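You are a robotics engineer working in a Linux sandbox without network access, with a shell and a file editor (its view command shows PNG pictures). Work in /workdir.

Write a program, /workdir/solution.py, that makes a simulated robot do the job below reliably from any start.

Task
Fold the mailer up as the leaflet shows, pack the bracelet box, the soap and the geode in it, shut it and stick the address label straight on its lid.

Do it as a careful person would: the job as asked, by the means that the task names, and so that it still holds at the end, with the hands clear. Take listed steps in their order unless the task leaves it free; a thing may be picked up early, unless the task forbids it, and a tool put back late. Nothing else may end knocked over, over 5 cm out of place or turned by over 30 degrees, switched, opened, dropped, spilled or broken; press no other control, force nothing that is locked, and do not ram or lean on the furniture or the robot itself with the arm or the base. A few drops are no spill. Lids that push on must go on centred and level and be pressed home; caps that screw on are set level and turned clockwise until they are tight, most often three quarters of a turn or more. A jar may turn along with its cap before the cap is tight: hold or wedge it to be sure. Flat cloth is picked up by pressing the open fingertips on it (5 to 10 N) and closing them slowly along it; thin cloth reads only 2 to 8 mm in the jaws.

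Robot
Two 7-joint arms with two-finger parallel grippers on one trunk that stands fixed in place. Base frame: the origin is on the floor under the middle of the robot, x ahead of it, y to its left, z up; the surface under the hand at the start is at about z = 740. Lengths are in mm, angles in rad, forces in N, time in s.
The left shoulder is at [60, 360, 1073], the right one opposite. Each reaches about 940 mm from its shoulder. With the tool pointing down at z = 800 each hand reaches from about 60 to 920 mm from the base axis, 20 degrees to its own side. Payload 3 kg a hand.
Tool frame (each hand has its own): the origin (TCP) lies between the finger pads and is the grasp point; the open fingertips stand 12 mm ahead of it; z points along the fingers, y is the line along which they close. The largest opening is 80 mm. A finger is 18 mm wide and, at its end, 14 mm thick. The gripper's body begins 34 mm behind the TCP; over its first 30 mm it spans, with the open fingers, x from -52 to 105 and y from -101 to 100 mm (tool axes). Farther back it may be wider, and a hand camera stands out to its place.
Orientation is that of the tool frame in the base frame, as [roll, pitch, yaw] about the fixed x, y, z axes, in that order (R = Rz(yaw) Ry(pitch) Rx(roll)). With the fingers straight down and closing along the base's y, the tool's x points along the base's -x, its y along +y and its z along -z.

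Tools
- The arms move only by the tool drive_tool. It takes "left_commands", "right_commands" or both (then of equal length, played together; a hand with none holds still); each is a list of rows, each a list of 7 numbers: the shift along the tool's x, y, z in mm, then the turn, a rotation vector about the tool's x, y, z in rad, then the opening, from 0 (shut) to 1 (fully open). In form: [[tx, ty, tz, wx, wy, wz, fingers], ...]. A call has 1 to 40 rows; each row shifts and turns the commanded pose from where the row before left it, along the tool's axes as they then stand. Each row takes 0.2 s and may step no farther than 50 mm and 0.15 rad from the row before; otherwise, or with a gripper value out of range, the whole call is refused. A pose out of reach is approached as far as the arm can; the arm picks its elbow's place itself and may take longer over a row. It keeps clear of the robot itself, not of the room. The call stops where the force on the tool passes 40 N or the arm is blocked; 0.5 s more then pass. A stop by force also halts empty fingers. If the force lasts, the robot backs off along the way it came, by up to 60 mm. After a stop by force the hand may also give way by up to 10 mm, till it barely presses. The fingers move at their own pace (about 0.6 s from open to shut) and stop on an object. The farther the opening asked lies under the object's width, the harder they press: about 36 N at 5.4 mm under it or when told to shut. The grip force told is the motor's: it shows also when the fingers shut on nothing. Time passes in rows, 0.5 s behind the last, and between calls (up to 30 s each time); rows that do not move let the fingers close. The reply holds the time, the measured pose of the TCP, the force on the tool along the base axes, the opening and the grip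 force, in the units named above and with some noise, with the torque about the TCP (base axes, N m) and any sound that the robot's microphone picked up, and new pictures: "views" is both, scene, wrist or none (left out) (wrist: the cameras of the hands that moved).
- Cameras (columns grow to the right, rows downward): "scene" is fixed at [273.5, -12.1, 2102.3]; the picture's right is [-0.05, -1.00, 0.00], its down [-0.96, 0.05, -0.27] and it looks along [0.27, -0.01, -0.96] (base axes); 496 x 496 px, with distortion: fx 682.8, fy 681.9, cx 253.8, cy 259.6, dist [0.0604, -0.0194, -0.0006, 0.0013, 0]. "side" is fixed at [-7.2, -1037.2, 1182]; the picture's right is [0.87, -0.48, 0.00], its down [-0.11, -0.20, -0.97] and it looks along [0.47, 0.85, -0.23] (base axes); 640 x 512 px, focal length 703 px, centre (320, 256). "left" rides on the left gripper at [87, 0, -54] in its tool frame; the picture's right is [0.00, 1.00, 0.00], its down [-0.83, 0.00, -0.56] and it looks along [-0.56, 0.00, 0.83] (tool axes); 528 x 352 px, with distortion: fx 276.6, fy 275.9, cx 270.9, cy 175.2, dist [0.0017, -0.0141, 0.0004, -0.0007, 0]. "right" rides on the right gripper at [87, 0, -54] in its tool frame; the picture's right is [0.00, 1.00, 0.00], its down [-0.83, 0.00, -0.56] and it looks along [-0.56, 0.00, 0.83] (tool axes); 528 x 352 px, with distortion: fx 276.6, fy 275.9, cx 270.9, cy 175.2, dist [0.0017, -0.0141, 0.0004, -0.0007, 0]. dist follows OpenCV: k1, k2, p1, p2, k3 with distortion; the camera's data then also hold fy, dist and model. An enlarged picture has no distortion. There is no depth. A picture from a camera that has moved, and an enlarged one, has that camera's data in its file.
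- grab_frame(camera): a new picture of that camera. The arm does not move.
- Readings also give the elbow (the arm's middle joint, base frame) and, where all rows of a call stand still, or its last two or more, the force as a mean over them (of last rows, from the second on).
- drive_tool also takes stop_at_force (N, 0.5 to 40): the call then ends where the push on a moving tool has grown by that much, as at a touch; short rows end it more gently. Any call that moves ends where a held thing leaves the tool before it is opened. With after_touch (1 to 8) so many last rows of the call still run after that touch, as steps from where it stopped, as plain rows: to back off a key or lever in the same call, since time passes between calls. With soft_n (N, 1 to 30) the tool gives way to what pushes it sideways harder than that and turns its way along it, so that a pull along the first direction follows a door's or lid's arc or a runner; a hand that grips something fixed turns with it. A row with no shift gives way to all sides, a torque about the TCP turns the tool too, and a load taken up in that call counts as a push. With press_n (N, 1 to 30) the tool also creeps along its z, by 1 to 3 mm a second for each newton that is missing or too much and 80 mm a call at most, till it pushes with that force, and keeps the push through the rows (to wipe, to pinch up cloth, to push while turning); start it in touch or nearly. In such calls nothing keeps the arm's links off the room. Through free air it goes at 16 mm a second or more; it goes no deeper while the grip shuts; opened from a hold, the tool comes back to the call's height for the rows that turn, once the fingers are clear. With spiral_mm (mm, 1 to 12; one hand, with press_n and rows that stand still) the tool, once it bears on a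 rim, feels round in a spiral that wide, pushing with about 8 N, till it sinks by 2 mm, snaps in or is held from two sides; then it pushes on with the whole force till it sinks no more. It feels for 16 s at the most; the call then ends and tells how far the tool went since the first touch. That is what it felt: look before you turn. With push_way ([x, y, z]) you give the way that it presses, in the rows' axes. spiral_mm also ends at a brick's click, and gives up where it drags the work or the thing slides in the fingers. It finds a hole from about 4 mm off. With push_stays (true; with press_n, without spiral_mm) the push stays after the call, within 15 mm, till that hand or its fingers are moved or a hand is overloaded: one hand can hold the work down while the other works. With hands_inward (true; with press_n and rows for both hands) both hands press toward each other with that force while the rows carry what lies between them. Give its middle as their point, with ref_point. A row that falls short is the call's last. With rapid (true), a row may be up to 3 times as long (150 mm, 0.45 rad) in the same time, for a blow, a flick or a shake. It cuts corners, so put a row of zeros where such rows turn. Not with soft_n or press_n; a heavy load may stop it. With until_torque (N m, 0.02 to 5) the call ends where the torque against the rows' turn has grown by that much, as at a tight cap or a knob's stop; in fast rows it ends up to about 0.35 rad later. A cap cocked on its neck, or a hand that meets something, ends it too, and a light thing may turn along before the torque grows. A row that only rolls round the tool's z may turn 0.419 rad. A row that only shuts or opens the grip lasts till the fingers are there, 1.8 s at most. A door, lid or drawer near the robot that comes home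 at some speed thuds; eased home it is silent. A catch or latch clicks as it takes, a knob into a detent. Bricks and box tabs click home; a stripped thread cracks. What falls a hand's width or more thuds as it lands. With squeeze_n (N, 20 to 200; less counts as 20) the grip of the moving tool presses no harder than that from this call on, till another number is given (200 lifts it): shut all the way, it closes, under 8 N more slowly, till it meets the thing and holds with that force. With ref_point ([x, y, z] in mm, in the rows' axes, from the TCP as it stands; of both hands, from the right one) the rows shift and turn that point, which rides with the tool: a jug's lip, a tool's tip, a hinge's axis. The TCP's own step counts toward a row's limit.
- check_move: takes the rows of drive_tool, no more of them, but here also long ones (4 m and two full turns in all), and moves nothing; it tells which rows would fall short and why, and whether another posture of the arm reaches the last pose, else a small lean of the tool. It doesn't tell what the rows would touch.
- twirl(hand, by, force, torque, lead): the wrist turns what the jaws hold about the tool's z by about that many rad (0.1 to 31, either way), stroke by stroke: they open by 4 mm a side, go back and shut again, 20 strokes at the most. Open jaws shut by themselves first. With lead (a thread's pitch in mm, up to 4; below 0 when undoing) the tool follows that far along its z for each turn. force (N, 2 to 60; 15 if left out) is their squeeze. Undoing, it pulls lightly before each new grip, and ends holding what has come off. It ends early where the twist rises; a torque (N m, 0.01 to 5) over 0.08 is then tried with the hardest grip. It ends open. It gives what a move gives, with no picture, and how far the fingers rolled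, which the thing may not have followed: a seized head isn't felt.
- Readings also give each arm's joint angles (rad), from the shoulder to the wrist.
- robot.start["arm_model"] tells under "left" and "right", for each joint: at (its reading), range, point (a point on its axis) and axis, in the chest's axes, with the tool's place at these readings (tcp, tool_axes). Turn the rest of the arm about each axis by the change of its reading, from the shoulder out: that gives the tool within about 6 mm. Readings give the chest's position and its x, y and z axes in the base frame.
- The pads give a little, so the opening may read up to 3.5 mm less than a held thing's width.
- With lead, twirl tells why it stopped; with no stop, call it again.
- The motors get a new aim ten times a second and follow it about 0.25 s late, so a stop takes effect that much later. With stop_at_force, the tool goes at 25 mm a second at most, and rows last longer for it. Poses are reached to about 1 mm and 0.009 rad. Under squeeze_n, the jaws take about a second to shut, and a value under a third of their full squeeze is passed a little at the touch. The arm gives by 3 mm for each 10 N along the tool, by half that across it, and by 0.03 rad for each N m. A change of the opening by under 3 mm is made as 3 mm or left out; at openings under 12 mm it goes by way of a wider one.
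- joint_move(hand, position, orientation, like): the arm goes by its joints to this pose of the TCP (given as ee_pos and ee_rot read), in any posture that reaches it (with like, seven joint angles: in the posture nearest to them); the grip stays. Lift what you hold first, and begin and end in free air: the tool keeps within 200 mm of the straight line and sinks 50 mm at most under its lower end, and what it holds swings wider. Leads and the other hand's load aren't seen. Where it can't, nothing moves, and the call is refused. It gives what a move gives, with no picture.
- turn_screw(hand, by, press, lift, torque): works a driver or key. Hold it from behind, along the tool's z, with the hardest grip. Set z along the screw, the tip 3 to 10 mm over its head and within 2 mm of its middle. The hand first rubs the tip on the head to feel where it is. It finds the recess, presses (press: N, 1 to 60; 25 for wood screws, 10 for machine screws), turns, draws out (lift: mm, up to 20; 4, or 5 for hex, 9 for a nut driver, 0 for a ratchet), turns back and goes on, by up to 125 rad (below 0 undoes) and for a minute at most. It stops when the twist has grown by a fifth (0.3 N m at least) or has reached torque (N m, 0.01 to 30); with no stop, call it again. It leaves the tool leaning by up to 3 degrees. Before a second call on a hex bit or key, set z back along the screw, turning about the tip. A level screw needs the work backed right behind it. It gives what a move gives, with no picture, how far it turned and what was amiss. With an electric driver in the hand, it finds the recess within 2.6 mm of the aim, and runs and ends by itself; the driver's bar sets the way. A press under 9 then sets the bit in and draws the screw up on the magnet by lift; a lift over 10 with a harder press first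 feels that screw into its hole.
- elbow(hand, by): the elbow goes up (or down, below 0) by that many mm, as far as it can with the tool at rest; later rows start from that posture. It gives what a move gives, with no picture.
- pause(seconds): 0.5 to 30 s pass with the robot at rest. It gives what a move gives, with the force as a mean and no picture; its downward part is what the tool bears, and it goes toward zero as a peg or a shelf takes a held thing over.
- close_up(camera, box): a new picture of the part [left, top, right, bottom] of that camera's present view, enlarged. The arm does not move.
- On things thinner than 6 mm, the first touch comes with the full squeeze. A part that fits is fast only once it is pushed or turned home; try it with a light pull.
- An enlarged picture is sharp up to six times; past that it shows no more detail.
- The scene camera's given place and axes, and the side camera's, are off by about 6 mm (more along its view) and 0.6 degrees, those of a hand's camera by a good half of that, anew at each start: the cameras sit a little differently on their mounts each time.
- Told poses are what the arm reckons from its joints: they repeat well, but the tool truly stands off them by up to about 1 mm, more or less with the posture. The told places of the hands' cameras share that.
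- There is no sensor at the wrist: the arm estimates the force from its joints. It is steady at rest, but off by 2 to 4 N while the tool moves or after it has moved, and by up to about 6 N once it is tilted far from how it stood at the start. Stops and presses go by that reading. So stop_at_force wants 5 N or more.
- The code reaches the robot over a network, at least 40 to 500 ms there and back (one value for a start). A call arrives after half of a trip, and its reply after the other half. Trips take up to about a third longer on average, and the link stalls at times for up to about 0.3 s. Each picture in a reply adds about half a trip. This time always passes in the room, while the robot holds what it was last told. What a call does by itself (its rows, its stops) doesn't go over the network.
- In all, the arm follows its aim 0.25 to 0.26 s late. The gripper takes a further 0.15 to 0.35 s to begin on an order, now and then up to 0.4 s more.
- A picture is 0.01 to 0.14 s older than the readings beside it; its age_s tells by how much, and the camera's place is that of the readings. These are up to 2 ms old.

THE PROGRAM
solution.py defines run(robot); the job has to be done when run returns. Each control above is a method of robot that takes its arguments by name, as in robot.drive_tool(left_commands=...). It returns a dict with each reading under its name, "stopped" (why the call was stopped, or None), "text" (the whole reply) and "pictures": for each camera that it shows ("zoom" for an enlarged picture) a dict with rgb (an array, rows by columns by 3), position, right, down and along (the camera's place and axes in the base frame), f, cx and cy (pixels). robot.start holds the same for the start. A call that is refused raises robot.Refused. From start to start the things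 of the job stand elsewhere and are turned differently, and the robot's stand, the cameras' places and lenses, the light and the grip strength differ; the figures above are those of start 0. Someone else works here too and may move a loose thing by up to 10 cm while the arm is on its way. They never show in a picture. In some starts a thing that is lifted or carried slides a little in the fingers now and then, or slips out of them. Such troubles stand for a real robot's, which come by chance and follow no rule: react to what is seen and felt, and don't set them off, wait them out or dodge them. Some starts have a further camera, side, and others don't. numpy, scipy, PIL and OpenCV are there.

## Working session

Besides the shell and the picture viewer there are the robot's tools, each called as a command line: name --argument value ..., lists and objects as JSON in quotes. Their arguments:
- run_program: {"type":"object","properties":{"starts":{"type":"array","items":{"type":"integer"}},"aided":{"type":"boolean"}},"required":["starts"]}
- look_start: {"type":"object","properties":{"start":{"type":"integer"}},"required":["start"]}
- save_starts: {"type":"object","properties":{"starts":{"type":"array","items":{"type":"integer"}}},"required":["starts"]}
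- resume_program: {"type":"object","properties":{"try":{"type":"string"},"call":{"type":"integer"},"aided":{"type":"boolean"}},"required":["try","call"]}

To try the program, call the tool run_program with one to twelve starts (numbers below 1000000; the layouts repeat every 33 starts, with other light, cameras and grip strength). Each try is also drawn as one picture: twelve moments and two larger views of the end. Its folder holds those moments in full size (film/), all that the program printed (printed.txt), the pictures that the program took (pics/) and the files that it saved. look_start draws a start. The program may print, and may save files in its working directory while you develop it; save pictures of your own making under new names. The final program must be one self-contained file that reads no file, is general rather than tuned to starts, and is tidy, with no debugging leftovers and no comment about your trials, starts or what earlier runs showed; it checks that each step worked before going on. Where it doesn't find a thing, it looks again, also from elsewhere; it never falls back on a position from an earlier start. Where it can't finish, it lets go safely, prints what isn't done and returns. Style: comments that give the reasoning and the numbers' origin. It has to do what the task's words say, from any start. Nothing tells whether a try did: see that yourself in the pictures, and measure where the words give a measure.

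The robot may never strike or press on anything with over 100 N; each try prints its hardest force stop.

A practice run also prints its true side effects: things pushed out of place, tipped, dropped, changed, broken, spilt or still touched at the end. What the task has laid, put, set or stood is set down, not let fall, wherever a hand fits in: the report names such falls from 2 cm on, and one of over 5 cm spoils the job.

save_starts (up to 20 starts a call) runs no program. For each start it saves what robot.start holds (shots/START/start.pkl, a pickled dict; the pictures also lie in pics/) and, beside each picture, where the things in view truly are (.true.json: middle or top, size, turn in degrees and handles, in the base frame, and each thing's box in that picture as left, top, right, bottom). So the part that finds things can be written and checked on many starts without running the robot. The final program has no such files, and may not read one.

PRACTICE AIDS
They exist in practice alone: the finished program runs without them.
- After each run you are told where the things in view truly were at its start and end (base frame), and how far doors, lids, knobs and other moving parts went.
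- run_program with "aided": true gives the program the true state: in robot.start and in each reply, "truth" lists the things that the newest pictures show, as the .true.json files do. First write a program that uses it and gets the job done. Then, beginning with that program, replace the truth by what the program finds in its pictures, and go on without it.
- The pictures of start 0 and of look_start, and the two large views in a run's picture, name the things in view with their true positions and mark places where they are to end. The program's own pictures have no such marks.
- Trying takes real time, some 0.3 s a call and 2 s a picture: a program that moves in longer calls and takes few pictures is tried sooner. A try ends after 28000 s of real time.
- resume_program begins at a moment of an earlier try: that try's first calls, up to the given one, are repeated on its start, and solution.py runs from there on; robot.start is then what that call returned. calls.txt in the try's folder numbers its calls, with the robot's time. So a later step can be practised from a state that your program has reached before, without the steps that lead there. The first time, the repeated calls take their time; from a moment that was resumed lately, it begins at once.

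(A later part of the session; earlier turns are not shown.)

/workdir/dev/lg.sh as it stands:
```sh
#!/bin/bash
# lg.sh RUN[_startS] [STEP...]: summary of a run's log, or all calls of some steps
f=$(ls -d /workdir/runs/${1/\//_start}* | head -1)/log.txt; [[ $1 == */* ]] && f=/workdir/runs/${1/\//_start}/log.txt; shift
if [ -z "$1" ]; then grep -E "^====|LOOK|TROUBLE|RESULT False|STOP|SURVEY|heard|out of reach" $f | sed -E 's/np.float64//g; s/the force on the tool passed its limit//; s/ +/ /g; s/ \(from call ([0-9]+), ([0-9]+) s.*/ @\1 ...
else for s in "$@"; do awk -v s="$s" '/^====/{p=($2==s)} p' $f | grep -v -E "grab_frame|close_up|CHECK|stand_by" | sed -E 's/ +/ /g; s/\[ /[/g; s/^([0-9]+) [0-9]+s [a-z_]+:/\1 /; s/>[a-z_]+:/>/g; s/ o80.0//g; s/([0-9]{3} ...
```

run_program --starts '[20,53,86,21,23,25,9,18]' --aided true

```text
start 20: the program ran to its end; ended at 869 s after 468 calls; force stops 0; side effects: none; picture: runs/112_start20/film.png
truly, at the start (base frame, mm): mailer middle [631.0, 166.0, 742.0], turned -57.0 degrees; bracelet box middle [627.0, 408.0, 749.0], turned 41.0 degrees; mailer inside top [634.0, 168.0, 743.0], turned -57.0 degrees; soap middle [838.0, 294.0, 752.0], turned 30.0 degrees; geode middle [773.0, 400.0, 749.0], turned 62.0 degrees; address label middle [501.0, -211.0, 815.0], turned -96.0 degrees; mailer left inner wall middle [528.0, 322.0, 742.0], turned to -0.0 degrees (shut 90.0, open 0.0); mailer right front ear middle [626.0, 26.0, 741.0], turned to -0.0 degrees (shut 90.0, open 0.0); label feeder middle [560.0, -217.0, 777.0], turned -96.0 degrees; mailer left wall top middle [546.0, 295.0, 742.0], turned to -0.0 degrees (shut 90.0, open 0.0); mailer front wall middle [562.0, 120.0, 741.0], turned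 to 0.0 degrees (shut 90.0, open 0.0); mailer left back ear middle [636.0, 306.0, 742.0], turned to 0.0 degrees (shut 90.0, open 0.0); mailer left outer wall middle [563.0, 268.0, 742.0], turned to -0.0 degrees (shut 90.0, open 0.0); candle cup middle [522.0, 706.0, 754.0], turned 90.0 degrees; red candle middle [619.0, 704.0, 774.0], turned -90.0 degrees; mailer right outer wall middle [699.0, 64.0, 742.0], turned to -0.0 degrees (shut 90.0, open 0.0)
truly, at the end (base frame, mm): mailer middle [575.0, 260.0, 741.0], turned -92.0 degrees; bracelet box middle [717.0, 610.0, 749.0], turned 90.0 degrees; mailer inside top [579.0, 260.0, 743.0], turned -92.0 degrees; soap middle [495.0, 538.0, 749.0], turned 0.0 degrees; geode middle [795.0, 467.0, 749.0], turned -10.0 degrees; address label middle [501.0, -211.0, 815.0], turned -96.0 degrees; mailer right lid wing middle [647.0, 155.0, 849.0], turned to 0.0 degrees (shut 90.0, open 0.0); mailer left lid wing middle [653.0, 361.0, 849.0], turned to -1.5 degrees (shut 90.0, open 0.0); mailer tuck flap middle [670.0, 257.0, 922.0], turned to 18.8 degrees (shut 90.0, open 0.0); mailer left wall top middle [577.0, 350.0, 799.0], turned to 93.8 degrees (shut 90.0, open 0.0); mailer right wall top middle [573.0, 169.0, 800.0], turned to 87.4 degrees (shut 90.0, open 0.0); mailer lid middle [649.0, 258.0, 848.0], turned to -21.2 degrees (shut 90.0, open 0.0); mailer left outer wall middle [577.0, 353.0, 771.0], turned to 89.5 degrees (shut 90.0, open 0.0); mailer left front ear middle [547.0, 351.0, 769.0], turned to 89.5 degrees (shut 90.0, open 0.0); mailer right outer wall middle [573.0, 166.0, 771.0], turned to 89.5 degrees (shut 90.0, open 0.0); mailer right front ear middle [542.0, 170.0, 769.0], turned to 89.5 degrees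 (shut 90.0, open 0.0)
truly, parts that move: mailer left inner wall turns from 90 (shut) to 0 (open) degrees: -0 at the start, -0 to 106.8 on the way, 85.5 at the end; mailer right front ear turns from 90 (shut) to 0 (open) degrees: -0 at the start, -5.6 to 142.2 on the way, 89.5 at the end; mailer left wall top turns from 90 (shut) to 0 (open) degrees: -0 at the start, -0.4 to 98.7 on the way, 93.8 at the end; mailer front wall turns from 90 (shut) to 0 (open) degrees: 0 at the start, 0 to 137.5 on the way, 89.4 at the end; mailer left back ear turns from 90 (shut) to 0 (open) degrees: 0 at the start, 0 to 141.9 on the way, 89.5 at the end; mailer left outer wall turns from 90 (shut) to 0 (open) degrees: -0 at the start, -0.7 to 90.4 on the way, 89.5 at the end; mailer right outer wall turns from 90 (shut) to 0 (open) degrees: -0 at the start, -0 to 90.4 on the way, 89.5 at the end; mailer left front ear turns from 90 (shut) to 0 (open) degrees: -0 at the start, -5.6 to 142.4 on the way, 89.5 at the end
turn the box: a hand did not reach its place
draw the box to the middle: no clear way for the right hand
draw the box to the middle: no clear way for the right hand
draw the box to the middle: no clear way for the right hand
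FAILED at 13 draw the box to the middle
468 calls, 868 s, real 1096 s

start 53: the program ran to its end; ended at 855 s after 478 calls; force stops 1, the hardest at 40 N; side effects: none; picture: runs/112_start53/film.png
truly, at the start (base frame, mm): mailer middle [631.0, 166.0, 742.0], turned -57.0 degrees; bracelet box middle [627.0, 408.0, 749.0], turned 41.0 degrees; mailer inside top [634.0, 168.0, 743.0], turned -57.0 degrees; soap middle [838.0, 294.0, 752.0], turned 30.0 degrees; geode middle [773.0, 400.0, 749.0], turned 62.0 degrees; address label middle [501.0, -211.0, 815.0], turned -96.0 degrees; label feeder middle [560.0, -217.0, 777.0], turned -96.0 degrees; mailer left inner wall middle [528.0, 322.0, 742.0], turned to -0.0 degrees (shut 90.0, open 0.0); mailer right front ear middle [626.0, 26.0, 741.0], turned to -0.0 degrees (shut 90.0, open 0.0); mailer left wall top middle [546.0, 295.0, 742.0], turned to -0.0 degrees (shut 90.0, open 0.0); mailer right inner wall middle [734.0, 10.0, 742.0], turned to 0.0 degrees (shut 90.0, open 0.0); mailer left outer wall middle [563.0, 268.0, 742.0], turned to -0.0 degrees (shut 90.0, open 0.0); mailer right wall top middle [716.0, 37.0, 742.0], turned to -0.0 degrees (shut 90.0, open 0.0); mailer left front ear middle [500.0, 216.0, 741.0], turned to -0.0 degrees (shut 90.0, open 0.0); mailer right outer wall middle [699.0, 64.0, 742.0], turned to -0.0 degrees (shut 90.0, open 0.0); mailer left back ear middle [636.0, 306.0, 742.0], turned to 0.0 degrees (shut 90.0, open 0.0)
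truly, at the end (base frame, mm): mailer middle [580.0, 265.0, 741.0], turned -91.0 degrees; bracelet box middle [723.0, 610.0, 749.0], turned 90.0 degrees; mailer inside top [584.0, 265.0, 743.0], turned -91.0 degrees; soap middle [500.0, 537.0, 749.0], turned 0.0 degrees; geode middle [797.0, 468.0, 749.0], turned 15.0 degrees; address label middle [501.0, -211.0, 815.0], turned -96.0 degrees; mailer right lid wing middle [652.0, 160.0, 849.0], turned to 0.1 degrees (shut 90.0, open 0.0); mailer left lid wing middle [656.0, 367.0, 849.0], turned to -1.5 degrees (shut 90.0, open 0.0); mailer tuck flap middle [673.0, 263.0, 923.0], turned to 19.3 degrees (shut 90.0, open 0.0); mailer left wall top middle [582.0, 355.0, 800.0], turned to 90.0 degrees (shut 90.0, open 0.0); mailer right wall top middle [578.0, 175.0, 800.0], turned to 85.9 degrees (shut 90.0, open 0.0); mailer lid middle [654.0, 264.0, 849.0], turned to -20.2 degrees (shut 90.0, open 0.0); mailer left outer wall middle [582.0, 359.0, 771.0], turned to 89.5 degrees (shut 90.0, open 0.0); mailer left front ear middle [551.0, 356.0, 769.0], turned to 89.5 degrees (shut 90.0, open 0.0); mailer right outer wall middle [578.0, 172.0, 771.0], turned to 89.6 degrees (shut 90.0, open 0.0); mailer left inner wall middle [582.0, 351.0, 771.0], turned to 89.3 degrees (shut 90.0, open 0.0)
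truly, parts that move: mailer left inner wall turns from 90 (shut) to 0 (open) degrees: -0 at the start, -0 to 108.9 on the way, 89.3 at the end; mailer right front ear turns from 90 (shut) to 0 (open) degrees: -0 at the start, -7.1 to 141.7 on the way, 89.5 at the end; mailer left wall top turns from 90 (shut) to 0 (open) degrees: -0 at the start, -0.4 to 98.2 on the way, 90 at the end; mailer right inner wall turns from 90 (shut) to 0 (open) degrees: 0 at the start, 0 to 111.2 on the way, 94.3 at the end; mailer left outer wall turns from 90 (shut) to 0 (open) degrees: -0 at the start, -0 to 90.4 on the way, 89.5 at the end; mailer right wall top turns from 90 (shut) to 0 (open) degrees: -0 at the start, -0.3 to 99 on the way, 85.9 at the end; mailer left front ear turns from 90 (shut) to 0 (open) degrees: -0 at the start, -7.1 to 141.9 on the way, 89.5 at the end; mailer right outer wall turns from 90 (shut) to 0 (open) degrees: -0 at the start, -0.2 to 90.4 on the way, 89.6 at the end
turn the box: a hand did not reach its place
draw the box to the middle: no clear way for the left hand
draw the box to the middle: no clear way for the left hand
draw the box to the middle: no clear way for the right hand
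FAILED at 13 draw the box to the middle
478 calls, 854 s, real 1066 s

start 86: the program ran to its end; ended at 770 s after 465 calls; force stops 0; side effects: none; picture: runs/112_start86/film.png
truly, at the start (base frame, mm): mailer middle [631.0, 166.0, 742.0], turned -57.0 degrees; bracelet box middle [627.0, 408.0, 749.0], turned 41.0 degrees; mailer inside top [634.0, 168.0, 743.0], turned -57.0 degrees; soap middle [838.0, 294.0, 752.0], turned 30.0 degrees; geode middle [773.0, 400.0, 749.0], turned 62.0 degrees; address label middle [501.0, -211.0, 815.0], turned -96.0 degrees; mailer left inner wall middle [528.0, 322.0, 742.0], turned to -0.0 degrees (shut 90.0, open 0.0); label feeder middle [560.0, -217.0, 777.0], turned -96.0 degrees; mailer left wall top middle [546.0, 295.0, 742.0], turned to -0.0 degrees (shut 90.0, open 0.0); mailer right front ear middle [626.0, 26.0, 741.0], turned to -0.0 degrees (shut 90.0, open 0.0); mailer left outer wall middle [563.0, 268.0, 742.0], turned to -0.0 degrees (shut 90.0, open 0.0); mailer left back ear middle [636.0, 306.0, 742.0], turned to 0.0 degrees (shut 90.0, open 0.0); mailer front wall middle [562.0, 120.0, 741.0], turned to 0.0 degrees (shut 90.0, open 0.0); mailer left lid wing middle [712.0, 343.0, 741.0], turned to 0.0 degrees (shut 90.0, open 0.0); mailer left front ear middle [500.0, 216.0, 741.0], turned to -0.0 degrees (shut 90.0, open 0.0); candle cup middle [522.0, 706.0, 754.0], turned 90.0 degrees
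truly, at the end (base frame, mm): mailer middle [577.0, 263.0, 741.0], turned -92.0 degrees; bracelet box middle [717.0, 610.0, 749.0], turned 90.0 degrees; mailer inside top [581.0, 263.0, 743.0], turned -92.0 degrees; soap middle [495.0, 539.0, 749.0], turned 0.0 degrees; geode middle [797.0, 468.0, 749.0], turned 17.0 degrees; address label middle [501.0, -211.0, 815.0], turned -96.0 degrees; mailer right lid wing middle [648.0, 158.0, 849.0], turned to 0.0 degrees (shut 90.0, open 0.0); mailer left lid wing middle [656.0, 364.0, 849.0], turned to -1.5 degrees (shut 90.0, open 0.0); mailer tuck flap middle [672.0, 260.0, 922.0], turned to 19.0 degrees (shut 90.0, open 0.0); mailer left wall top middle [580.0, 354.0, 799.0], turned to 90.8 degrees (shut 90.0, open 0.0); mailer right wall top middle [574.0, 173.0, 800.0], turned to 87.4 degrees (shut 90.0, open 0.0); mailer lid middle [651.0, 261.0, 848.0], turned to -21.0 degrees (shut 90.0, open 0.0); mailer left outer wall middle [580.0, 357.0, 771.0], turned to 89.5 degrees (shut 90.0, open 0.0); mailer left front ear middle [550.0, 355.0, 769.0], turned to 89.5 degrees (shut 90.0, open 0.0); mailer right outer wall middle [574.0, 170.0, 771.0], turned to 89.5 degrees (shut 90.0, open 0.0); mailer right front ear middle [543.0, 174.0, 769.0], turned to 89.5 degrees (shut 90.0, open 0.0)
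truly, parts that move: mailer left inner wall turns from 90 (shut) to 0 (open) degrees: -0 at the start, -0 to 107 on the way, 88.5 at the end; mailer left wall top turns from 90 (shut) to 0 (open) degrees: -0 at the start, -0.4 to 98.1 on the way, 90.8 at the end; mailer right front ear turns from 90 (shut) to 0 (open) degrees: -0 at the start, -4.3 to 141.8 on the way, 89.5 at the end; mailer left outer wall turns from 90 (shut) to 0 (open) degrees: -0 at the start, -0.1 to 90.4 on the way, 89.5 at the end; mailer left back ear turns from 90 (shut) to 0 (open) degrees: 0 at the start, 0 to 138.6 on the way, 89.5 at the end; mailer front wall turns from 90 (shut) to 0 (open) degrees: 0 at the start, 0 to 136.8 on the way, 89.4 at the end; mailer left lid wing turns from 90 (shut) to 0 (open) degrees: 0 at the start, -4.9 to 0.1 on the way, -1.5 at the end; mailer left front ear turns from 90 (shut) to 0 (open) degrees: -0 at the start, -4.3 to 142.3 on the way, 89.5 at the end
turn the box: a hand did not reach its place
draw the box to the middle: no clear way for the right hand
draw the box to the middle: no clear way for the right hand
draw the box to the middle: no clear way for the right hand
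FAILED at 13 draw the box to the middle
465 calls, 770 s, real 1009 s

start 21: the program ran to its end; ended at 1214 s after 702 calls; force stops 2, the hardest at 43 N; side effects: none; picture: runs/112_start21/film.png
truly, at the start (base frame, mm): mailer middle [482.0, 166.0, 742.0], turned -110.0 degrees; bracelet box middle [579.0, 340.0, 752.0], turned 149.0 degrees; mailer inside top [486.0, 164.0, 743.0], turned -110.0 degrees; soap middle [522.0, 462.0, 749.0], turned 142.0 degrees; geode middle [723.0, 357.0, 749.0], turned 112.0 degrees; address label middle [481.0, -299.0, 815.0], turned -64.0 degrees; mailer left inner wall middle [547.0, 341.0, 741.0], turned to 0.0 degrees (shut 90.0, open 0.0); mailer right lid wing middle [601.0, 12.0, 741.0], turned to 0.0 degrees (shut 90.0, open 0.0); mailer left wall top middle [536.0, 311.0, 741.0], turned to 0.0 degrees (shut 90.0, open 0.0); mailer left front ear middle [445.0, 301.0, 742.0], turned to -0.0 degrees (shut 90.0, open 0.0); mailer left outer wall middle [525.0, 280.0, 741.0], turned to -0.0 degrees (shut 90.0, open 0.0); mailer right back ear middle [519.0, 31.0, 741.0], turned to 0.0 degrees (shut 90.0, open 0.0); mailer lid middle [636.0, 108.0, 741.0], turned to -0.0 degrees (shut 90.0, open 0.0); mailer tuck flap middle [709.0, 81.0, 741.0], turned to -0.0 degrees (shut 90.0, open 0.0); red candle middle [519.0, 654.0, 774.0], turned -90.0 degrees; mailer back wall middle [560.0, 137.0, 741.0], turned to 0.0 degrees (shut 90.0, open 0.0)
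truly, at the end (base frame, mm): mailer middle [520.0, 135.0, 741.0], turned -90.0 degrees; bracelet box middle [520.0, 176.0, 752.0], turned 90.0 degrees; mailer inside top [524.0, 135.0, 743.0], turned -90.0 degrees; soap middle [549.0, 113.0, 752.0], turned 0.0 degrees; geode middle [555.0, 300.0, 749.0], turned -4.0 degrees; address label middle [481.0, -299.0, 815.0], turned -64.0 degrees; mailer right lid wing middle [596.0, 31.0, 848.0], turned to 0.0 degrees (shut 90.0, open 0.0); mailer left lid wing middle [596.0, 238.0, 848.0], turned to -1.5 degrees (shut 90.0, open 0.0); mailer tuck flap middle [619.0, 135.0, 921.0], turned to 18.9 degrees (shut 90.0, open 0.0); mailer right wall top middle [520.0, 44.0, 799.0], turned to 91.3 degrees (shut 90.0, open 0.0); mailer left wall top middle [520.0, 225.0, 799.0], turned to 93.0 degrees (shut 90.0, open 0.0); mailer lid middle [596.0, 135.0, 848.0], turned to -23.2 degrees (shut 90.0, open 0.0); mailer right outer wall middle [520.0, 41.0, 771.0], turned to 89.5 degrees (shut 90.0, open 0.0); mailer left outer wall middle [520.0, 228.0, 771.0], turned to 89.5 degrees (shut 90.0, open 0.0); mailer right front ear middle [490.0, 44.0, 769.0], turned to 89.5 degrees (shut 90.0, open 0.0); mailer left front ear middle [489.0, 225.0, 769.0], turned to 89.5 degrees (shut 90.0, open 0.0)
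truly, parts that move: mailer left inner wall turns from 90 (shut) to 0 (open) degrees: 0 at the start, 0 to 108.2 on the way, 86.3 at the end; mailer right lid wing turns from 90 (shut) to 0 (open) degrees: 0 at the start, 0 to 0.1 on the way, 0 at the end; mailer left wall top turns from 90 (shut) to 0 (open) degrees: 0 at the start, -0.4 to 99.1 on the way, 93 at the end; mailer left front ear turns from 90 (shut) to 0 (open) degrees: -0 at the start, -5.6 to 141.8 on the way, 89.5 at the end; mailer left outer wall turns from 90 (shut) to 0 (open) degrees: -0 at the start, -0.2 to 90.4 on the way, 89.5 at the end; mailer right back ear turns from 90 (shut) to 0 (open) degrees: 0 at the start, -0.9 to 140.5 on the way, 89.5 at the end; mailer lid turns from 90 (shut) to 0 (open) degrees: -0 at the start, -43.5 to 11 on the way, -23.2 at the end; mailer tuck flap turns from 90 (shut) to 0 (open) degrees: -0 at the start, -0 to 43.1 on the way, 18.9 at the end
clear the ground: the thing slipped out of the fingers
fold the front wall: not right yet
pack the geode: the thing slipped out of the fingers
pack the geode: stopped in row 8 (left hand): the force on the tool changed by as much as was asked; the commanded pose now lies on the row's line, as far along as the tool got
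pack the geode: stopped in row 7 (left hand): the force on the tool changed by as much as was asked; the commanded pose now lies on the row's line, as far along as the tool got
pack the geode: stopped in row 8 (left hand): the force on the tool changed by as much as was asked; the commanded pose now lies on the row's line, as far along as the tool got
pack the geode: stopped in row 8 (left hand): the force on the tool changed by as much as was asked; the commanded pose now lies on the row's line, as far along as the tool got
FAILED at 16 pack the geode
702 calls, 1213 s, real 1414 s

start 23: the program ran to its end; ended at 1247 s after 705 calls; force stops 1, the hardest at 40 N; side effects: none; picture: runs/112_start23/film.png
truly, at the start (base frame, mm): mailer middle [604.0, -119.0, 741.0], turned -117.0 degrees; bracelet box middle [611.0, 264.0, 749.0], turned 56.0 degrees; mailer inside top [607.0, -121.0, 743.0], turned -117.0 degrees; soap middle [734.0, 160.0, 749.0], turned -128.0 degrees; geode middle [804.0, 75.0, 749.0], turned 93.0 degrees; address label middle [586.0, -420.0, 815.0], turned -98.0 degrees; mailer right outer wall middle [548.0, -229.0, 741.0], turned to -0.0 degrees (shut 90.0, open 0.0); mailer right wall top middle [534.0, -257.0, 741.0], turned to 0.0 degrees (shut 90.0, open 0.0); mailer right inner wall middle [519.0, -286.0, 741.0], turned to 0.0 degrees (shut 90.0, open 0.0); mailer right back ear middle [625.0, -257.0, 741.0], turned to 0.0 degrees (shut 90.0, open 0.0); mailer right front ear middle [479.0, -184.0, 741.0], turned to -0.0 degrees (shut 90.0, open 0.0); mailer back wall middle [678.0, -157.0, 741.0], turned to -0.0 degrees (shut 90.0, open 0.0); mailer front wall middle [530.0, -82.0, 741.0],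 turned to 0.0 degrees (shut 90.0, open 0.0); mailer right lid wing middle [704.0, -286.0, 741.0], turned to 0.0 degrees (shut 90.0, open 0.0); label feeder middle [646.0, -428.0, 777.0], turned -98.0 degrees; mailer left inner wall middle [688.0, 47.0, 741.0], turned to 0.0 degrees (shut 90.0, open 0.0)
truly, at the end (base frame, mm): mailer middle [581.0, -10.0, 741.0], turned -90.0 degrees; bracelet box middle [581.0, 34.0, 752.0], turned 90.0 degrees; mailer inside top [585.0, -10.0, 743.0], turned -90.0 degrees; soap middle [610.0, -30.0, 752.0], turned -180.0 degrees; geode middle [564.0, -33.0, 752.0], turned -8.0 degrees; address label middle [581.0, -23.0, 799.0], turned -89.0 degrees; mailer left wall top middle [580.0, 80.0, 800.0], turned to 89.8 degrees (shut 90.0, open 0.0); mailer right wall top middle [581.0, -101.0, 799.0], turned to 93.1 degrees (shut 90.0, open 0.0); mailer right front ear middle [551.0, -101.0, 769.0], turned to 89.5 degrees (shut 90.0, open 0.0); mailer left front ear middle [550.0, 80.0, 769.0], turned to 89.5 degrees (shut 90.0, open 0.0); mailer right lid wing middle [582.0, -93.0, 776.0], turned to 88.9 degrees (shut 90.0, open 0.0); mailer left lid wing middle [581.0, 72.0, 776.0], turned to 88.9 degrees (shut 90.0, open 0.0); mailer left outer wall middle [580.0, 83.0, 771.0], turned to 89.5 degrees (shut 90.0, open 0.0); mailer right outer wall middle [581.0, -104.0, 771.0], turned to 89.5 degrees (shut 90.0, open 0.0); mailer left inner wall middle [580.0, 76.0, 771.0], turned to 89.5 degrees (shut 90.0, open 0.0); mailer right inner wall middle [581.0, -97.0, 771.0], turned to 86.2 degrees (shut 90.0, open 0.0)
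truly, parts that move: mailer right outer wall turns from 90 (shut) to 0 (open) degrees: -0 at the start, -0 to 90.4 on the way, 89.5 at the end; mailer right wall top turns from 90 (shut) to 0 (open) degrees: 0 at the start, -0.3 to 99 on the way, 93.1 at the end; mailer right inner wall turns from 90 (shut) to 0 (open) degrees: 0 at the start, 0 to 110 on the way, 86.2 at the end; mailer right back ear turns from 90 (shut) to 0 (open) degrees: 0 at the start, 0 to 141.3 on the way, 89.5 at the end; mailer right front ear turns from 90 (shut) to 0 (open) degrees: -0 at the start, -8 to 141 on the way, 89.5 at the end; mailer back wall turns from 90 (shut) to 0 (open) degrees: -0 at the start, -0 to 131 on the way, 91.1 at the end; mailer front wall turns from 90 (shut) to 0 (open) degrees: 0 at the start, 0 to 138.7 on the way, 89.4 at the end; mailer right lid wing turns from 90 (shut) to 0 (open) degrees: 0 at the start, 0 to 151 on the way, 88.9 at the end
ALL DONE
705 calls, 1246 s, real 1610 s

start 25: the program ran to its end; ended at 1313 s after 727 calls; force stops 1, the hardest at 40 N; side effects: none; picture: runs/112_start25/film.png
truly, at the start (base frame, mm): mailer middle [458.0, -10.0, 742.0], turned -128.0 degrees; bracelet box middle [363.0, 339.0, 749.0], turned 18.0 degrees; mailer inside top [461.0, -12.0, 743.0], turned -128.0 degrees; soap middle [678.0, 131.0, 749.0], turned 31.0 degrees; geode middle [525.0, 234.0, 749.0], turned -88.0 degrees; address label middle [527.0, -385.0, 815.0], turned -56.0 degrees; mailer tuck flap middle [648.0, -159.0, 741.0], turned to 0.0 degrees (shut 90.0, open 0.0); mailer lid middle [587.0, -111.0, 742.0], turned to 0.0 degrees (shut 90.0, open 0.0); mailer left lid wing middle [651.0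, -30.0, 742.0], turned to -0.0 degrees (shut 90.0, open 0.0); mailer right lid wing middle [524.0, -193.0, 742.0], turned to -0.0 degrees (shut 90.0, open 0.0); leaflet middle [854.0, -40.0, 873.0], turned -86.0 degrees; mailer back wall middle [523.0, -61.0, 742.0], turned to -0.0 degrees (shut 90.0, open 0.0); label feeder middle [577.0, -351.0, 777.0], turned -56.0 degrees; mailer left inner wall middle [573.0, 137.0, 742.0], turned to -0.0 degrees (shut 90.0, open 0.0); mailer left back ear middle [592.0, 30.0, 742.0], turned to -0.0 degrees (shut 90.0, open 0.0); mailer right back ear middle [452.0, -149.0, 742.0], turned to -0.0 degrees (shut 90.0, open 0.0)
truly, at the end (base frame, mm): mailer middle [534.0, 66.0, 741.0], turned -91.0 degrees; bracelet box middle [536.0, 106.0, 752.0], turned 89.0 degrees; mailer inside top [538.0, 66.0, 743.0], turned -91.0 degrees; soap middle [560.0, 42.0, 752.0], turned -1.0 degrees; geode middle [512.0, 38.0, 752.0], turned -175.0 degrees; address label middle [535.0, 54.0, 799.0], turned -90.0 degrees; mailer right wall top middle [533.0, -25.0, 799.0], turned to 92.7 degrees (shut 90.0, open 0.0); mailer left wall top middle [536.0, 156.0, 799.0], turned to 91.4 degrees (shut 90.0, open 0.0); mailer left front ear middle [505.0, 156.0, 769.0], turned to 89.5 degrees (shut 90.0, open 0.0); mailer right front ear middle [503.0, -24.0, 769.0], turned to 89.5 degrees (shut 90.0, open 0.0); mailer right lid wing middle [534.0, -17.0, 776.0], turned to 88.9 degrees (shut 90.0, open 0.0); mailer left lid wing middle [536.0, 148.0, 776.0], turned to 88.9 degrees (shut 90.0, open 0.0); mailer right outer wall middle [533.0, -28.0, 771.0], turned to 89.5 degrees (shut 90.0, open 0.0); mailer left outer wall middle [536.0, 159.0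, 771.0], turned to 89.5 degrees (shut 90.0, open 0.0); mailer left inner wall middle [536.0, 152.0, 771.0], turned to 87.9 degrees (shut 90.0, open 0.0); mailer right inner wall middle [533.0, -21.0, 771.0], turned to 86.6 degrees (shut 90.0, open 0.0)
truly, parts that move: mailer tuck flap turns from 90 (shut) to 0 (open) degrees: 0 at the start, 0 to 144.8 on the way, 88 at the end; mailer lid turns from 90 (shut) to 0 (open) degrees: 0 at the start, -42.6 to 91.5 on the way, 91.4 at the end; mailer left lid wing turns from 90 (shut) to 0 (open) degrees: -0 at the start, -4.8 to 149.4 on the way, 88.9 at the end; mailer right lid wing turns from 90 (shut) to 0 (open) degrees: -0 at the start, -0 to 150.4 on the way, 88.9 at the end; mailer back wall turns from 90 (shut) to 0 (open) degrees: -0 at the start, -0 to 133.8 on the way, 91.1 at the end; mailer left inner wall turns from 90 (shut) to 0 (open) degrees: -0 at the start, -0 to 107.9 on the way, 87.9 at the end; mailer left back ear turns from 90 (shut) to 0 (open) degrees: -0 at the start, -0 to 141.1 on the way, 89.5 at the end; mailer right back ear turns from 90 (shut) to 0 (open) degrees: -0 at the start, -0 to 140.1 on the way, 89.5 at the end
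ALL DONE
727 calls, 1312 s, real 1669 s

start 9: the program ran to its end; ended at 1347 s after 739 calls; force stops 0; side effects: none; picture: runs/112_start9/film.png
truly, at the start (base frame, mm): mailer middle [606.0, 107.0, 741.0], turned -63.0 degrees; bracelet box middle [515.0, 383.0, 749.0], turned -169.0 degrees; mailer inside top [610.0, 109.0, 743.0], turned -63.0 degrees; soap middle [705.0, 388.0, 749.0], turned -77.0 degrees; geode middle [608.0, 436.0, 749.0], turned -6.0 degrees; address label middle [578.0, -220.0, 815.0], turned -81.0 degrees; mailer right outer wall middle [662.0, -2.0, 741.0], turned to -0.0 degrees (shut 90.0, open 0.0); mailer right front ear middle [585.0, -31.0, 741.0], turned to -0.0 degrees (shut 90.0, open 0.0); mailer right wall top middle [677.0, -31.0, 741.0], turned to 0.0 degrees (shut 90.0, open 0.0); mailer right inner wall middle [691.0, -60.0, 741.0], turned to 0.0 degrees (shut 90.0, open 0.0); mailer right back ear middle [731.0, 43.0, 741.0], turned to 0.0 degrees (shut 90.0, open 0.0); mailer front wall middle [533.0, 69.0, 741.0], turned to 0.0 degrees (shut 90.0, open 0.0); label feeder middle [637.0, -211.0, 777.0], turned -81.0 degrees; mailer back wall middle [681.0, 145.0, 741.0], turned to -0.0 degrees (shut 90.0, open 0.0); mailer left inner wall middle [522.0, 273.0, 741.0], turned to 0.0 degrees (shut 90.0, open 0.0); mailer right lid wing middle [800.0, 90.0, 741.0], turned to 0.0 degrees (shut 90.0, open 0.0)
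truly, at the end (base frame, mm): mailer middle [536.0, 183.0, 741.0], turned -90.0 degrees; bracelet box middle [536.0, 225.0, 752.0], turned -91.0 degrees; mailer inside top [540.0, 183.0, 743.0], turned -90.0 degrees; soap middle [563.0, 159.0, 752.0], turned 180.0 degrees; geode middle [516.0, 154.0, 752.0], turned -10.0 degrees; address label middle [538.0, 171.0, 799.0], turned -90.0 degrees; mailer left wall top middle [537.0, 273.0, 799.0], turned to 93.3 degrees (shut 90.0, open 0.0); mailer right wall top middle [535.0, 92.0, 800.0], turned to 88.2 degrees (shut 90.0, open 0.0); mailer left front ear middle [506.0, 273.0, 769.0], turned to 89.5 degrees (shut 90.0, open 0.0); mailer right front ear middle [505.0, 93.0, 769.0], turned to 89.5 degrees (shut 90.0, open 0.0); mailer left lid wing middle [537.0, 265.0, 776.0], turned to 89.2 degrees (shut 90.0, open 0.0); mailer right lid wing middle [536.0, 100.0, 776.0], turned to 88.9 degrees (shut 90.0, open 0.0); mailer left outer wall middle [537.0, 276.0, 771.0], turned to 89.5 degrees (shut 90.0, open 0.0); mailer right outer wall middle [535.0, 89.0, 771.0], turned to 89.5 degrees (shut 90.0, open 0.0); mailer right inner wall middle [535.0, 96.0, 771.0], turned to 91.1 degrees (shut 90.0, open 0.0); mailer left inner wall middle [537.0, 269.0, 771.0], turned to 86.0 degrees (shut 90.0, open 0.0)
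truly, parts that move: mailer right outer wall turns from 90 (shut) to 0 (open) degrees: -0 at the start, -1.4 to 90.5 on the way, 89.5 at the end; mailer right front ear turns from 90 (shut) to 0 (open) degrees: -0 at the start, -3.3 to 142.6 on the way, 89.5 at the end; mailer right wall top turns from 90 (shut) to 0 (open) degrees: 0 at the start, -0.3 to 98.4 on the way, 88.2 at the end; mailer right inner wall turns from 90 (shut) to 0 (open) degrees: 0 at the start, 0 to 110.1 on the way, 91.1 at the end; mailer right back ear turns from 90 (shut) to 0 (open) degrees: 0 at the start, -0.3 to 141.2 on the way, 89.5 at the end; mailer front wall turns from 90 (shut) to 0 (open) degrees: 0 at the start, 0 to 136.2 on the way, 89.4 at the end; mailer back wall turns from 90 (shut) to 0 (open) degrees: -0 at the start, -0 to 134.3 on the way, 91.1 at the end; mailer left inner wall turns from 90 (shut) to 0 (open) degrees: 0 at the start, 0 to 103.8 on the way, 86 at the end
clear the ground: the thing slipped out of the fingers
ALL DONE
739 calls, 1346 s, real 1695 s

start 18: the program ran to its end; ended at 1316 s after 736 calls; force stops 0; side effects: none; picture: runs/112_start18/film.png
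truly, at the start (base frame, mm): mailer middle [635.0, 41.0, 742.0], turned -174.0 degrees; bracelet box middle [666.0, 255.0, 749.0], turned -143.0 degrees; mailer inside top [635.0, 37.0, 743.0], turned -174.0 degrees; soap middle [494.0, 209.0, 749.0], turned -116.0 degrees; geode middle [771.0, 269.0, 749.0], turned 66.0 degrees; address label middle [558.0, -315.0, 815.0], turned -90.0 degrees; label feeder middle [618.0, -315.0, 777.0], turned -90.0 degrees; mailer right lid wing middle [548.0, -133.0, 742.0], turned to -0.0 degrees (shut 90.0, open 0.0); mailer tuck flap middle [658.0, -200.0, 741.0], turned to 0.0 degrees (shut 90.0, open 0.0); mailer lid middle [651.0, -122.0, 742.0], turned to 0.0 degrees (shut 90.0, open 0.0); mailer right back ear middle [530.0, -51.0, 742.0], turned to -0.0 degrees (shut 90.0, open 0.0); mailer back wall middle [643.0, -42.0, 742.0], turned to -0.0 degrees (shut 90.0, open 0.0); mailer left lid wing middle [754.0, -113.0, 742.0], turned to -0.0 degrees (shut 90.0, open 0.0); mailer right outer wall middle [513.0, 29.0, 742.0], turned to -0.0 degrees (shut 90.0, open 0.0); mailer right wall top middle [481.0, 26.0, 742.0], turned to -0.0 degrees (shut 90.0, open 0.0); mailer left back ear middle [756.0, -29.0, 742.0], turned to -0.0 degrees (shut 90.0, open 0.0)
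truly, at the end (base frame, mm): mailer middle [538.0, 85.0, 741.0], turned -90.0 degrees; bracelet box middle [538.0, 130.0, 752.0], turned -90.0 degrees; mailer inside top [542.0, 85.0, 743.0], turned -90.0 degrees; soap middle [567.0, 63.0, 752.0], turned -180.0 degrees; geode middle [521.0, 61.0, 752.0], turned 14.0 degrees; address label middle [537.0, 72.0, 799.0], turned -89.0 degrees; mailer left wall top middle [537.0, 175.0, 799.0], turned to 91.7 degrees (shut 90.0, open 0.0); mailer right wall top middle [538.0, -6.0, 800.0], turned to 87.9 degrees (shut 90.0, open 0.0); mailer left front ear middle [507.0, 175.0, 769.0], turned to 89.5 degrees (shut 90.0, open 0.0); mailer right front ear middle [507.0, -6.0, 769.0], turned to 89.5 degrees (shut 90.0, open 0.0); mailer left lid wing middle [538.0, 167.0, 776.0], turned to 88.9 degrees (shut 90.0, open 0.0); mailer right lid wing middle [539.0, 2.0, 776.0], turned to 88.9 degrees (shut 90.0, open 0.0); mailer left outer wall middle [537.0, 178.0, 771.0], turned to 89.5 degrees (shut 90.0, open 0.0); mailer right outer wall middle [538.0, -9.0, 771.0], turned to 89.5 degrees (shut 90.0, open 0.0); mailer right inner wall middle [538.0, -2.0, 771.0], turned to 91.4 degrees (shut 90.0, open 0.0); mailer left inner wall middle [537.0, 171.0, 771.0], turned to 87.6 degrees (shut 90.0, open 0.0)
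truly, parts that move: mailer right lid wing turns from 90 (shut) to 0 (open) degrees: -0 at the start, -0 to 151.3 on the way, 88.9 at the end; mailer tuck flap turns from 90 (shut) to 0 (open) degrees: 0 at the start, 0 to 145.4 on the way, 88 at the end; mailer lid turns from 90 (shut) to 0 (open) degrees: 0 at the start, -42.7 to 91.5 on the way, 91.4 at the end; mailer right back ear turns from 90 (shut) to 0 (open) degrees: -0 at the start, -0 to 140 on the way, 89.5 at the end; mailer back wall turns from 90 (shut) to 0 (open) degrees: -0 at the start, -0 to 133.3 on the way, 91.1 at the end; mailer left lid wing turns from 90 (shut) to 0 (open) degrees: -0 at the start, -5.3 to 150.5 on the way, 88.9 at the end; mailer right outer wall turns from 90 (shut) to 0 (open) degrees: -0 at the start, -0 to 90.4 on the way, 89.5 at the end; mailer right wall top turns from 90 (shut) to 0 (open) degrees: -0 at the start, -0.3 to 99 on the way, 87.9 at the end
ALL DONE
736 calls, 1315 s, real 1707 s
```

```bash
cd /workdir
dev/lg.sh 112/20; W=170 dev/lg.sh 112/20 6 13 | cut -c1-260
```

```text
==== 0 find the things @0 0s
 SURVEY x=631 y=166 yaw=-57 edge 445.0 {'walls': {'x': (570.0), 'y': 140.0, 'yaw': 0.0}, 'sides': {'x': (570.0), 'y': 260.0, 'yaw': -90.0}, 'lid': {'x': (570.0), 'y': 160.0, 'yaw': -90.0}} {'scene': array([ 0.1, 0.8, 12.9, -0.7, -
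==== 1 clear the ground @28 26s
 LOOK x=631 y=166 yaw=-57 [1.00]
==== 2 slide the blank into place @76 108s
 LOOK x=570 y=140 yaw=-0 [1.00]
==== 3 fold the front wall @92 139s
 LOOK x=570 y=140 yaw=-0 F=21 [1.00]
 LOOK x=570 y=140 yaw=-0 F=78 [1.00]
==== 4 raise the end of the lid @137 223s
 LOOK x=570 y=141 yaw=0 F=78 T=21 [1.00]
==== 5 fold the back wall @161 264s
 LOOK x=570 y=141 yaw=0 F=78 B=39 L=1 T=18 [0.99]
 LOOK x=570 y=141 yaw=-0 F=79 B=72 L=-16 T=18 [0.99]
==== 6 turn the box @209 372s
216 396s move_box:1725 move 5 |r [515.8 236.7 816.4] F[ 0 -1 -1] o60.1 right hand out of reach, approached as far as the arm can: row 3 (row 3: the arm would meet the other arm; short by 9.0 mm and 0.0 rad)
 TROUBLE a hand did not reach its place
218 398s recover:2151 withdraw 11 |r [515.8 236.6 816.2] F[ 0 -1 -1] o60.1 e-122 right hand out of reach, approached as far as the arm can: row 1 (row 1: the arm would meet the other arm; short by 5.0 mm and 0.0 rad)
219 recover:2151 joint_move STOP REFUSED it found no way there; nothing moved
220 recover:2151 joint_move STOP REFUSED it found no way there; nothing moved
221 399s recover:2151 withdraw 12 |r [515.7 236.6 816.2] F[ 0 -1 -1] o60.1 e-122 right hand out of reach, approached as far as the arm can: row 1 (row 1: the arm would meet the other arm; short by 5.0 mm and 0.0 rad)
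222 recover:2151 joint_move STOP REFUSED it found no way there; nothing moved
223 recover:2151 joint_move STOP REFUSED it found no way there; nothing moved
 LOOK x=571 y=259 yaw=-90 F=85 B=63 L=-18 T=17 [0.99]
==== 7 fold the right ears @236 422s
 LOOK x=571 y=259 yaw=-90 F=80 B=65 L=-18 T=18 rbe=82 [0.99]
 LOOK x=571 y=259 yaw=-90 F=80 B=65 L=-18 T=18 rbe=82 rfe=85 [0.99]
==== 8 fold the left ears @277 518s
 LOOK x=570 y=259(-0.9) yaw=-90 F=80 B=64 L=-17 T=17 lbe=82 rbe=83(+2.6) rfe=85 [0.99]
 LOOK x=570 y=259(-1.3) yaw=-90 F=80 B=65 L=-17 T=17 lbe=82 lfe=85 rbe=82 rfe=85 [0.99]
==== 9 raise the side flaps @310 606s
 LOOK x=571 y=258 yaw=-90 F=80 B=65 L=-17 T=17 lbe=82 lfe=85 lo=33 lt=9(+3.2) li=-4(-5.6) rbe=83(+2.6) rfe=85 ro=32 rt=10(+4.3) ri=-3(-4.8) [0.99]
==== 10 roll the right wall @331 648s
362 701s roll_side:1897 land 10 |r [564.1 167.7 769.9] F[ 0 -5 21] o9.6 e29 heard: click, click
 LOOK x=576(+1.0) y=259 yaw=-92 F=89 B=86 L=-21 T=18 lbe=83 lfe=85 lo=27 lt=11(+5.6) li=-2(-3.1) rbe=83 rfe=85(-4.4) ro=89 rt=90(+2.5) ri=90 [0.99]
==== 11 roll the left wall @376 721s
402 768s roll_side:1897 land 10 |l [571.4 349.2 767.6] F[ 1 1 24] o9.4 e38 heard: click, click
 LOOK x=576(+1.4) y=259(-1.0) yaw=-91 F=89 B=89 L=-20 T=18 lbe=84 lfe=85(-4.5) lo=90 lt=90 li=90 rbe=83 rfe=85 ro=90 rt=90(+2.6) ri=90 [0.99]
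==== 12 press the side walls home @416 787s
 LOOK x=576(+1.4) y=259(-1.1) yaw=-92 L=-22 T=19 [0.99]
==== 13 draw the box to the middle @437 824s
 TROUBLE no clear way for the right hand
 LOOK x=576(+1.5) y=259(-1.1) yaw=-92 L=-22 T=18 [0.99]
 TROUBLE no clear way for the right hand
 LOOK x=576(+1.4) y=259(-1.1) yaw=-92 L=-22 T=19 [0.99]
 TROUBLE no clear way for the right hand
 LOOK x=576(+1.4) y=259(-1.1) yaw=-92 L=-22 T=19 [0.99]
==== 6 turn the box (from call 209, 372 s, real 443 s)
211 1715 travel 15 |l [604 319 1061.4] F[0 -2 3] o79.8 e-2f |r [595 86.9 844.3] F[1 -1 1] o60.1 e28
212 1716 move 7 |r [595 86.9 796 ] F[2 0 -1] o60.1 e28
213 1717 grip 1 |r [595 86.9 796.2] F[2 0 -1] o2.6
214 1723 move 40 |r [516 236 795.7] F[0 0 2] o2.9 e-121
215 1724 grip 1 |r [516 235 795.3] F[1 -1 -1] o60.1
216 1725 move 5 |r [515 236 816.4] F[0 -1 -1] o60.1 right hand out of reach, approached as far as the arm can: row 3 (row 3: the arm would meet the other arm; short by 9.
 TROUBLE a hand did not reach its place
217 2151 withdraw pause |l [604 319 1061.5] F[1 -2 3] o79.8 e-3f |r [515 236 816.2] F[0 -1 -1] o60.1 e-122
218 2151 withdraw 11 |r [515 236 816.2] F[0 -1 -1] o60.1 e-122 right hand out of reach, approached as far as the arm can: row 1 (row 1: the arm would meet the other arm; 
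219 recover:2151 joint_move STOP REFUSED it found no way there; nothing moved
220 recover:2151 joint_move STOP REFUSED it found no way there; nothing moved
221 2151 withdraw 12 |r [515 236 816.2] F[0 -1 -1] o60.1 e-122 right hand out of reach, approached as far as the arm can: row 1 (row 1: the arm would meet the other arm; 
222 recover:2151 joint_move STOP REFUSED it found no way there; nothing moved
223 recover:2151 joint_move STOP REFUSED it found no way there; nothing moved
 LOOK x=571 y=259 yaw=-90 F=85 B=63 L=-18 T=17 [0.4s 0.99]
 RESULT True
==== 13 draw the box to the middle (from call 437, 824 s, real 1064 s)
439 1715 travel 7 |l [605 319 1061.9] F[3 0 1] o79.6 e0
440 1715 travel 3 |r [542 66.9 1119.5] F[2 -1 -1] o79.8
441 1715 travel joint_move |r [605 -319 1131.4] F[0 0 0] o79.8 e3f
 TROUBLE no clear way for the right hand
442 2151 withdraw pause |l [605 320 1061.7] F[3 0 1] o79.6 e0 |r [605 -319 1131.5] F[0 0 0] o79.8 e3f
 LOOK x=576(+1.5) y=259(-1.1) yaw=-92 F=90 B=90 L=-22 T=18 lbe=90 lfe=90 lo=90 lt=93 li=87 rbe=90 rfe=90 ro=90 rt=93(+5.6) ri=87 [0.2s 0.99]
449 1715 travel 7 |l [605 319 1061.6] F[2 0 1] o79.6 e-0
450 1715 travel 3 |r [544 65.4 1119.9] F[0 -1 -1] o79.8
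451 1715 travel joint_move |r [604 -320 1132.3] F[1 -1 0] o79.8 e2f
 TROUBLE no clear way for the right hand
452 2151 withdraw pause |l [605 320 1061.6] F[2 0 2] o79.6 e0 |r [605 -320 1131.5] F[0 -1 0] o79.8 e2f
 LOOK x=576(+1.4) y=259(-1.1) yaw=-92 F=90 B=90 L=-22 T=19 lbe=90 lfe=90 lo=90 lt=93 li=87 rbe=90 rfe=90 ro=90 rt=93(+5.6) ri=87 [0.2s 0.99]
459 1715 travel 7 |l [605 319 1061.2] F[3 -1 0] o79.6 e1
460 1715 travel 3 |r [544 66.6 1120 ] F[1 -2 0] o79.8
461 1715 travel joint_move |r [605 -322 1131.9] F[1 -2 1] o79.8 e2f
 TROUBLE no clear way for the right hand
462 2151 withdraw pause |l [605 319 1061.4] F[3 -2 1] o79.6 e0 |r [605 -320 1131.9] F[1 -2 0] o79.8 e2f
 LOOK x=576(+1.4) y=259(-1.1) yaw=-92 F=90 B=90 L=-22 T=19 lbe=90 lfe=90 lo=90 lt=93 li=87 rbe=90 rfe=90 ro=90 rt=93(+5.6) ri=87 [0.2s 0.99]
```

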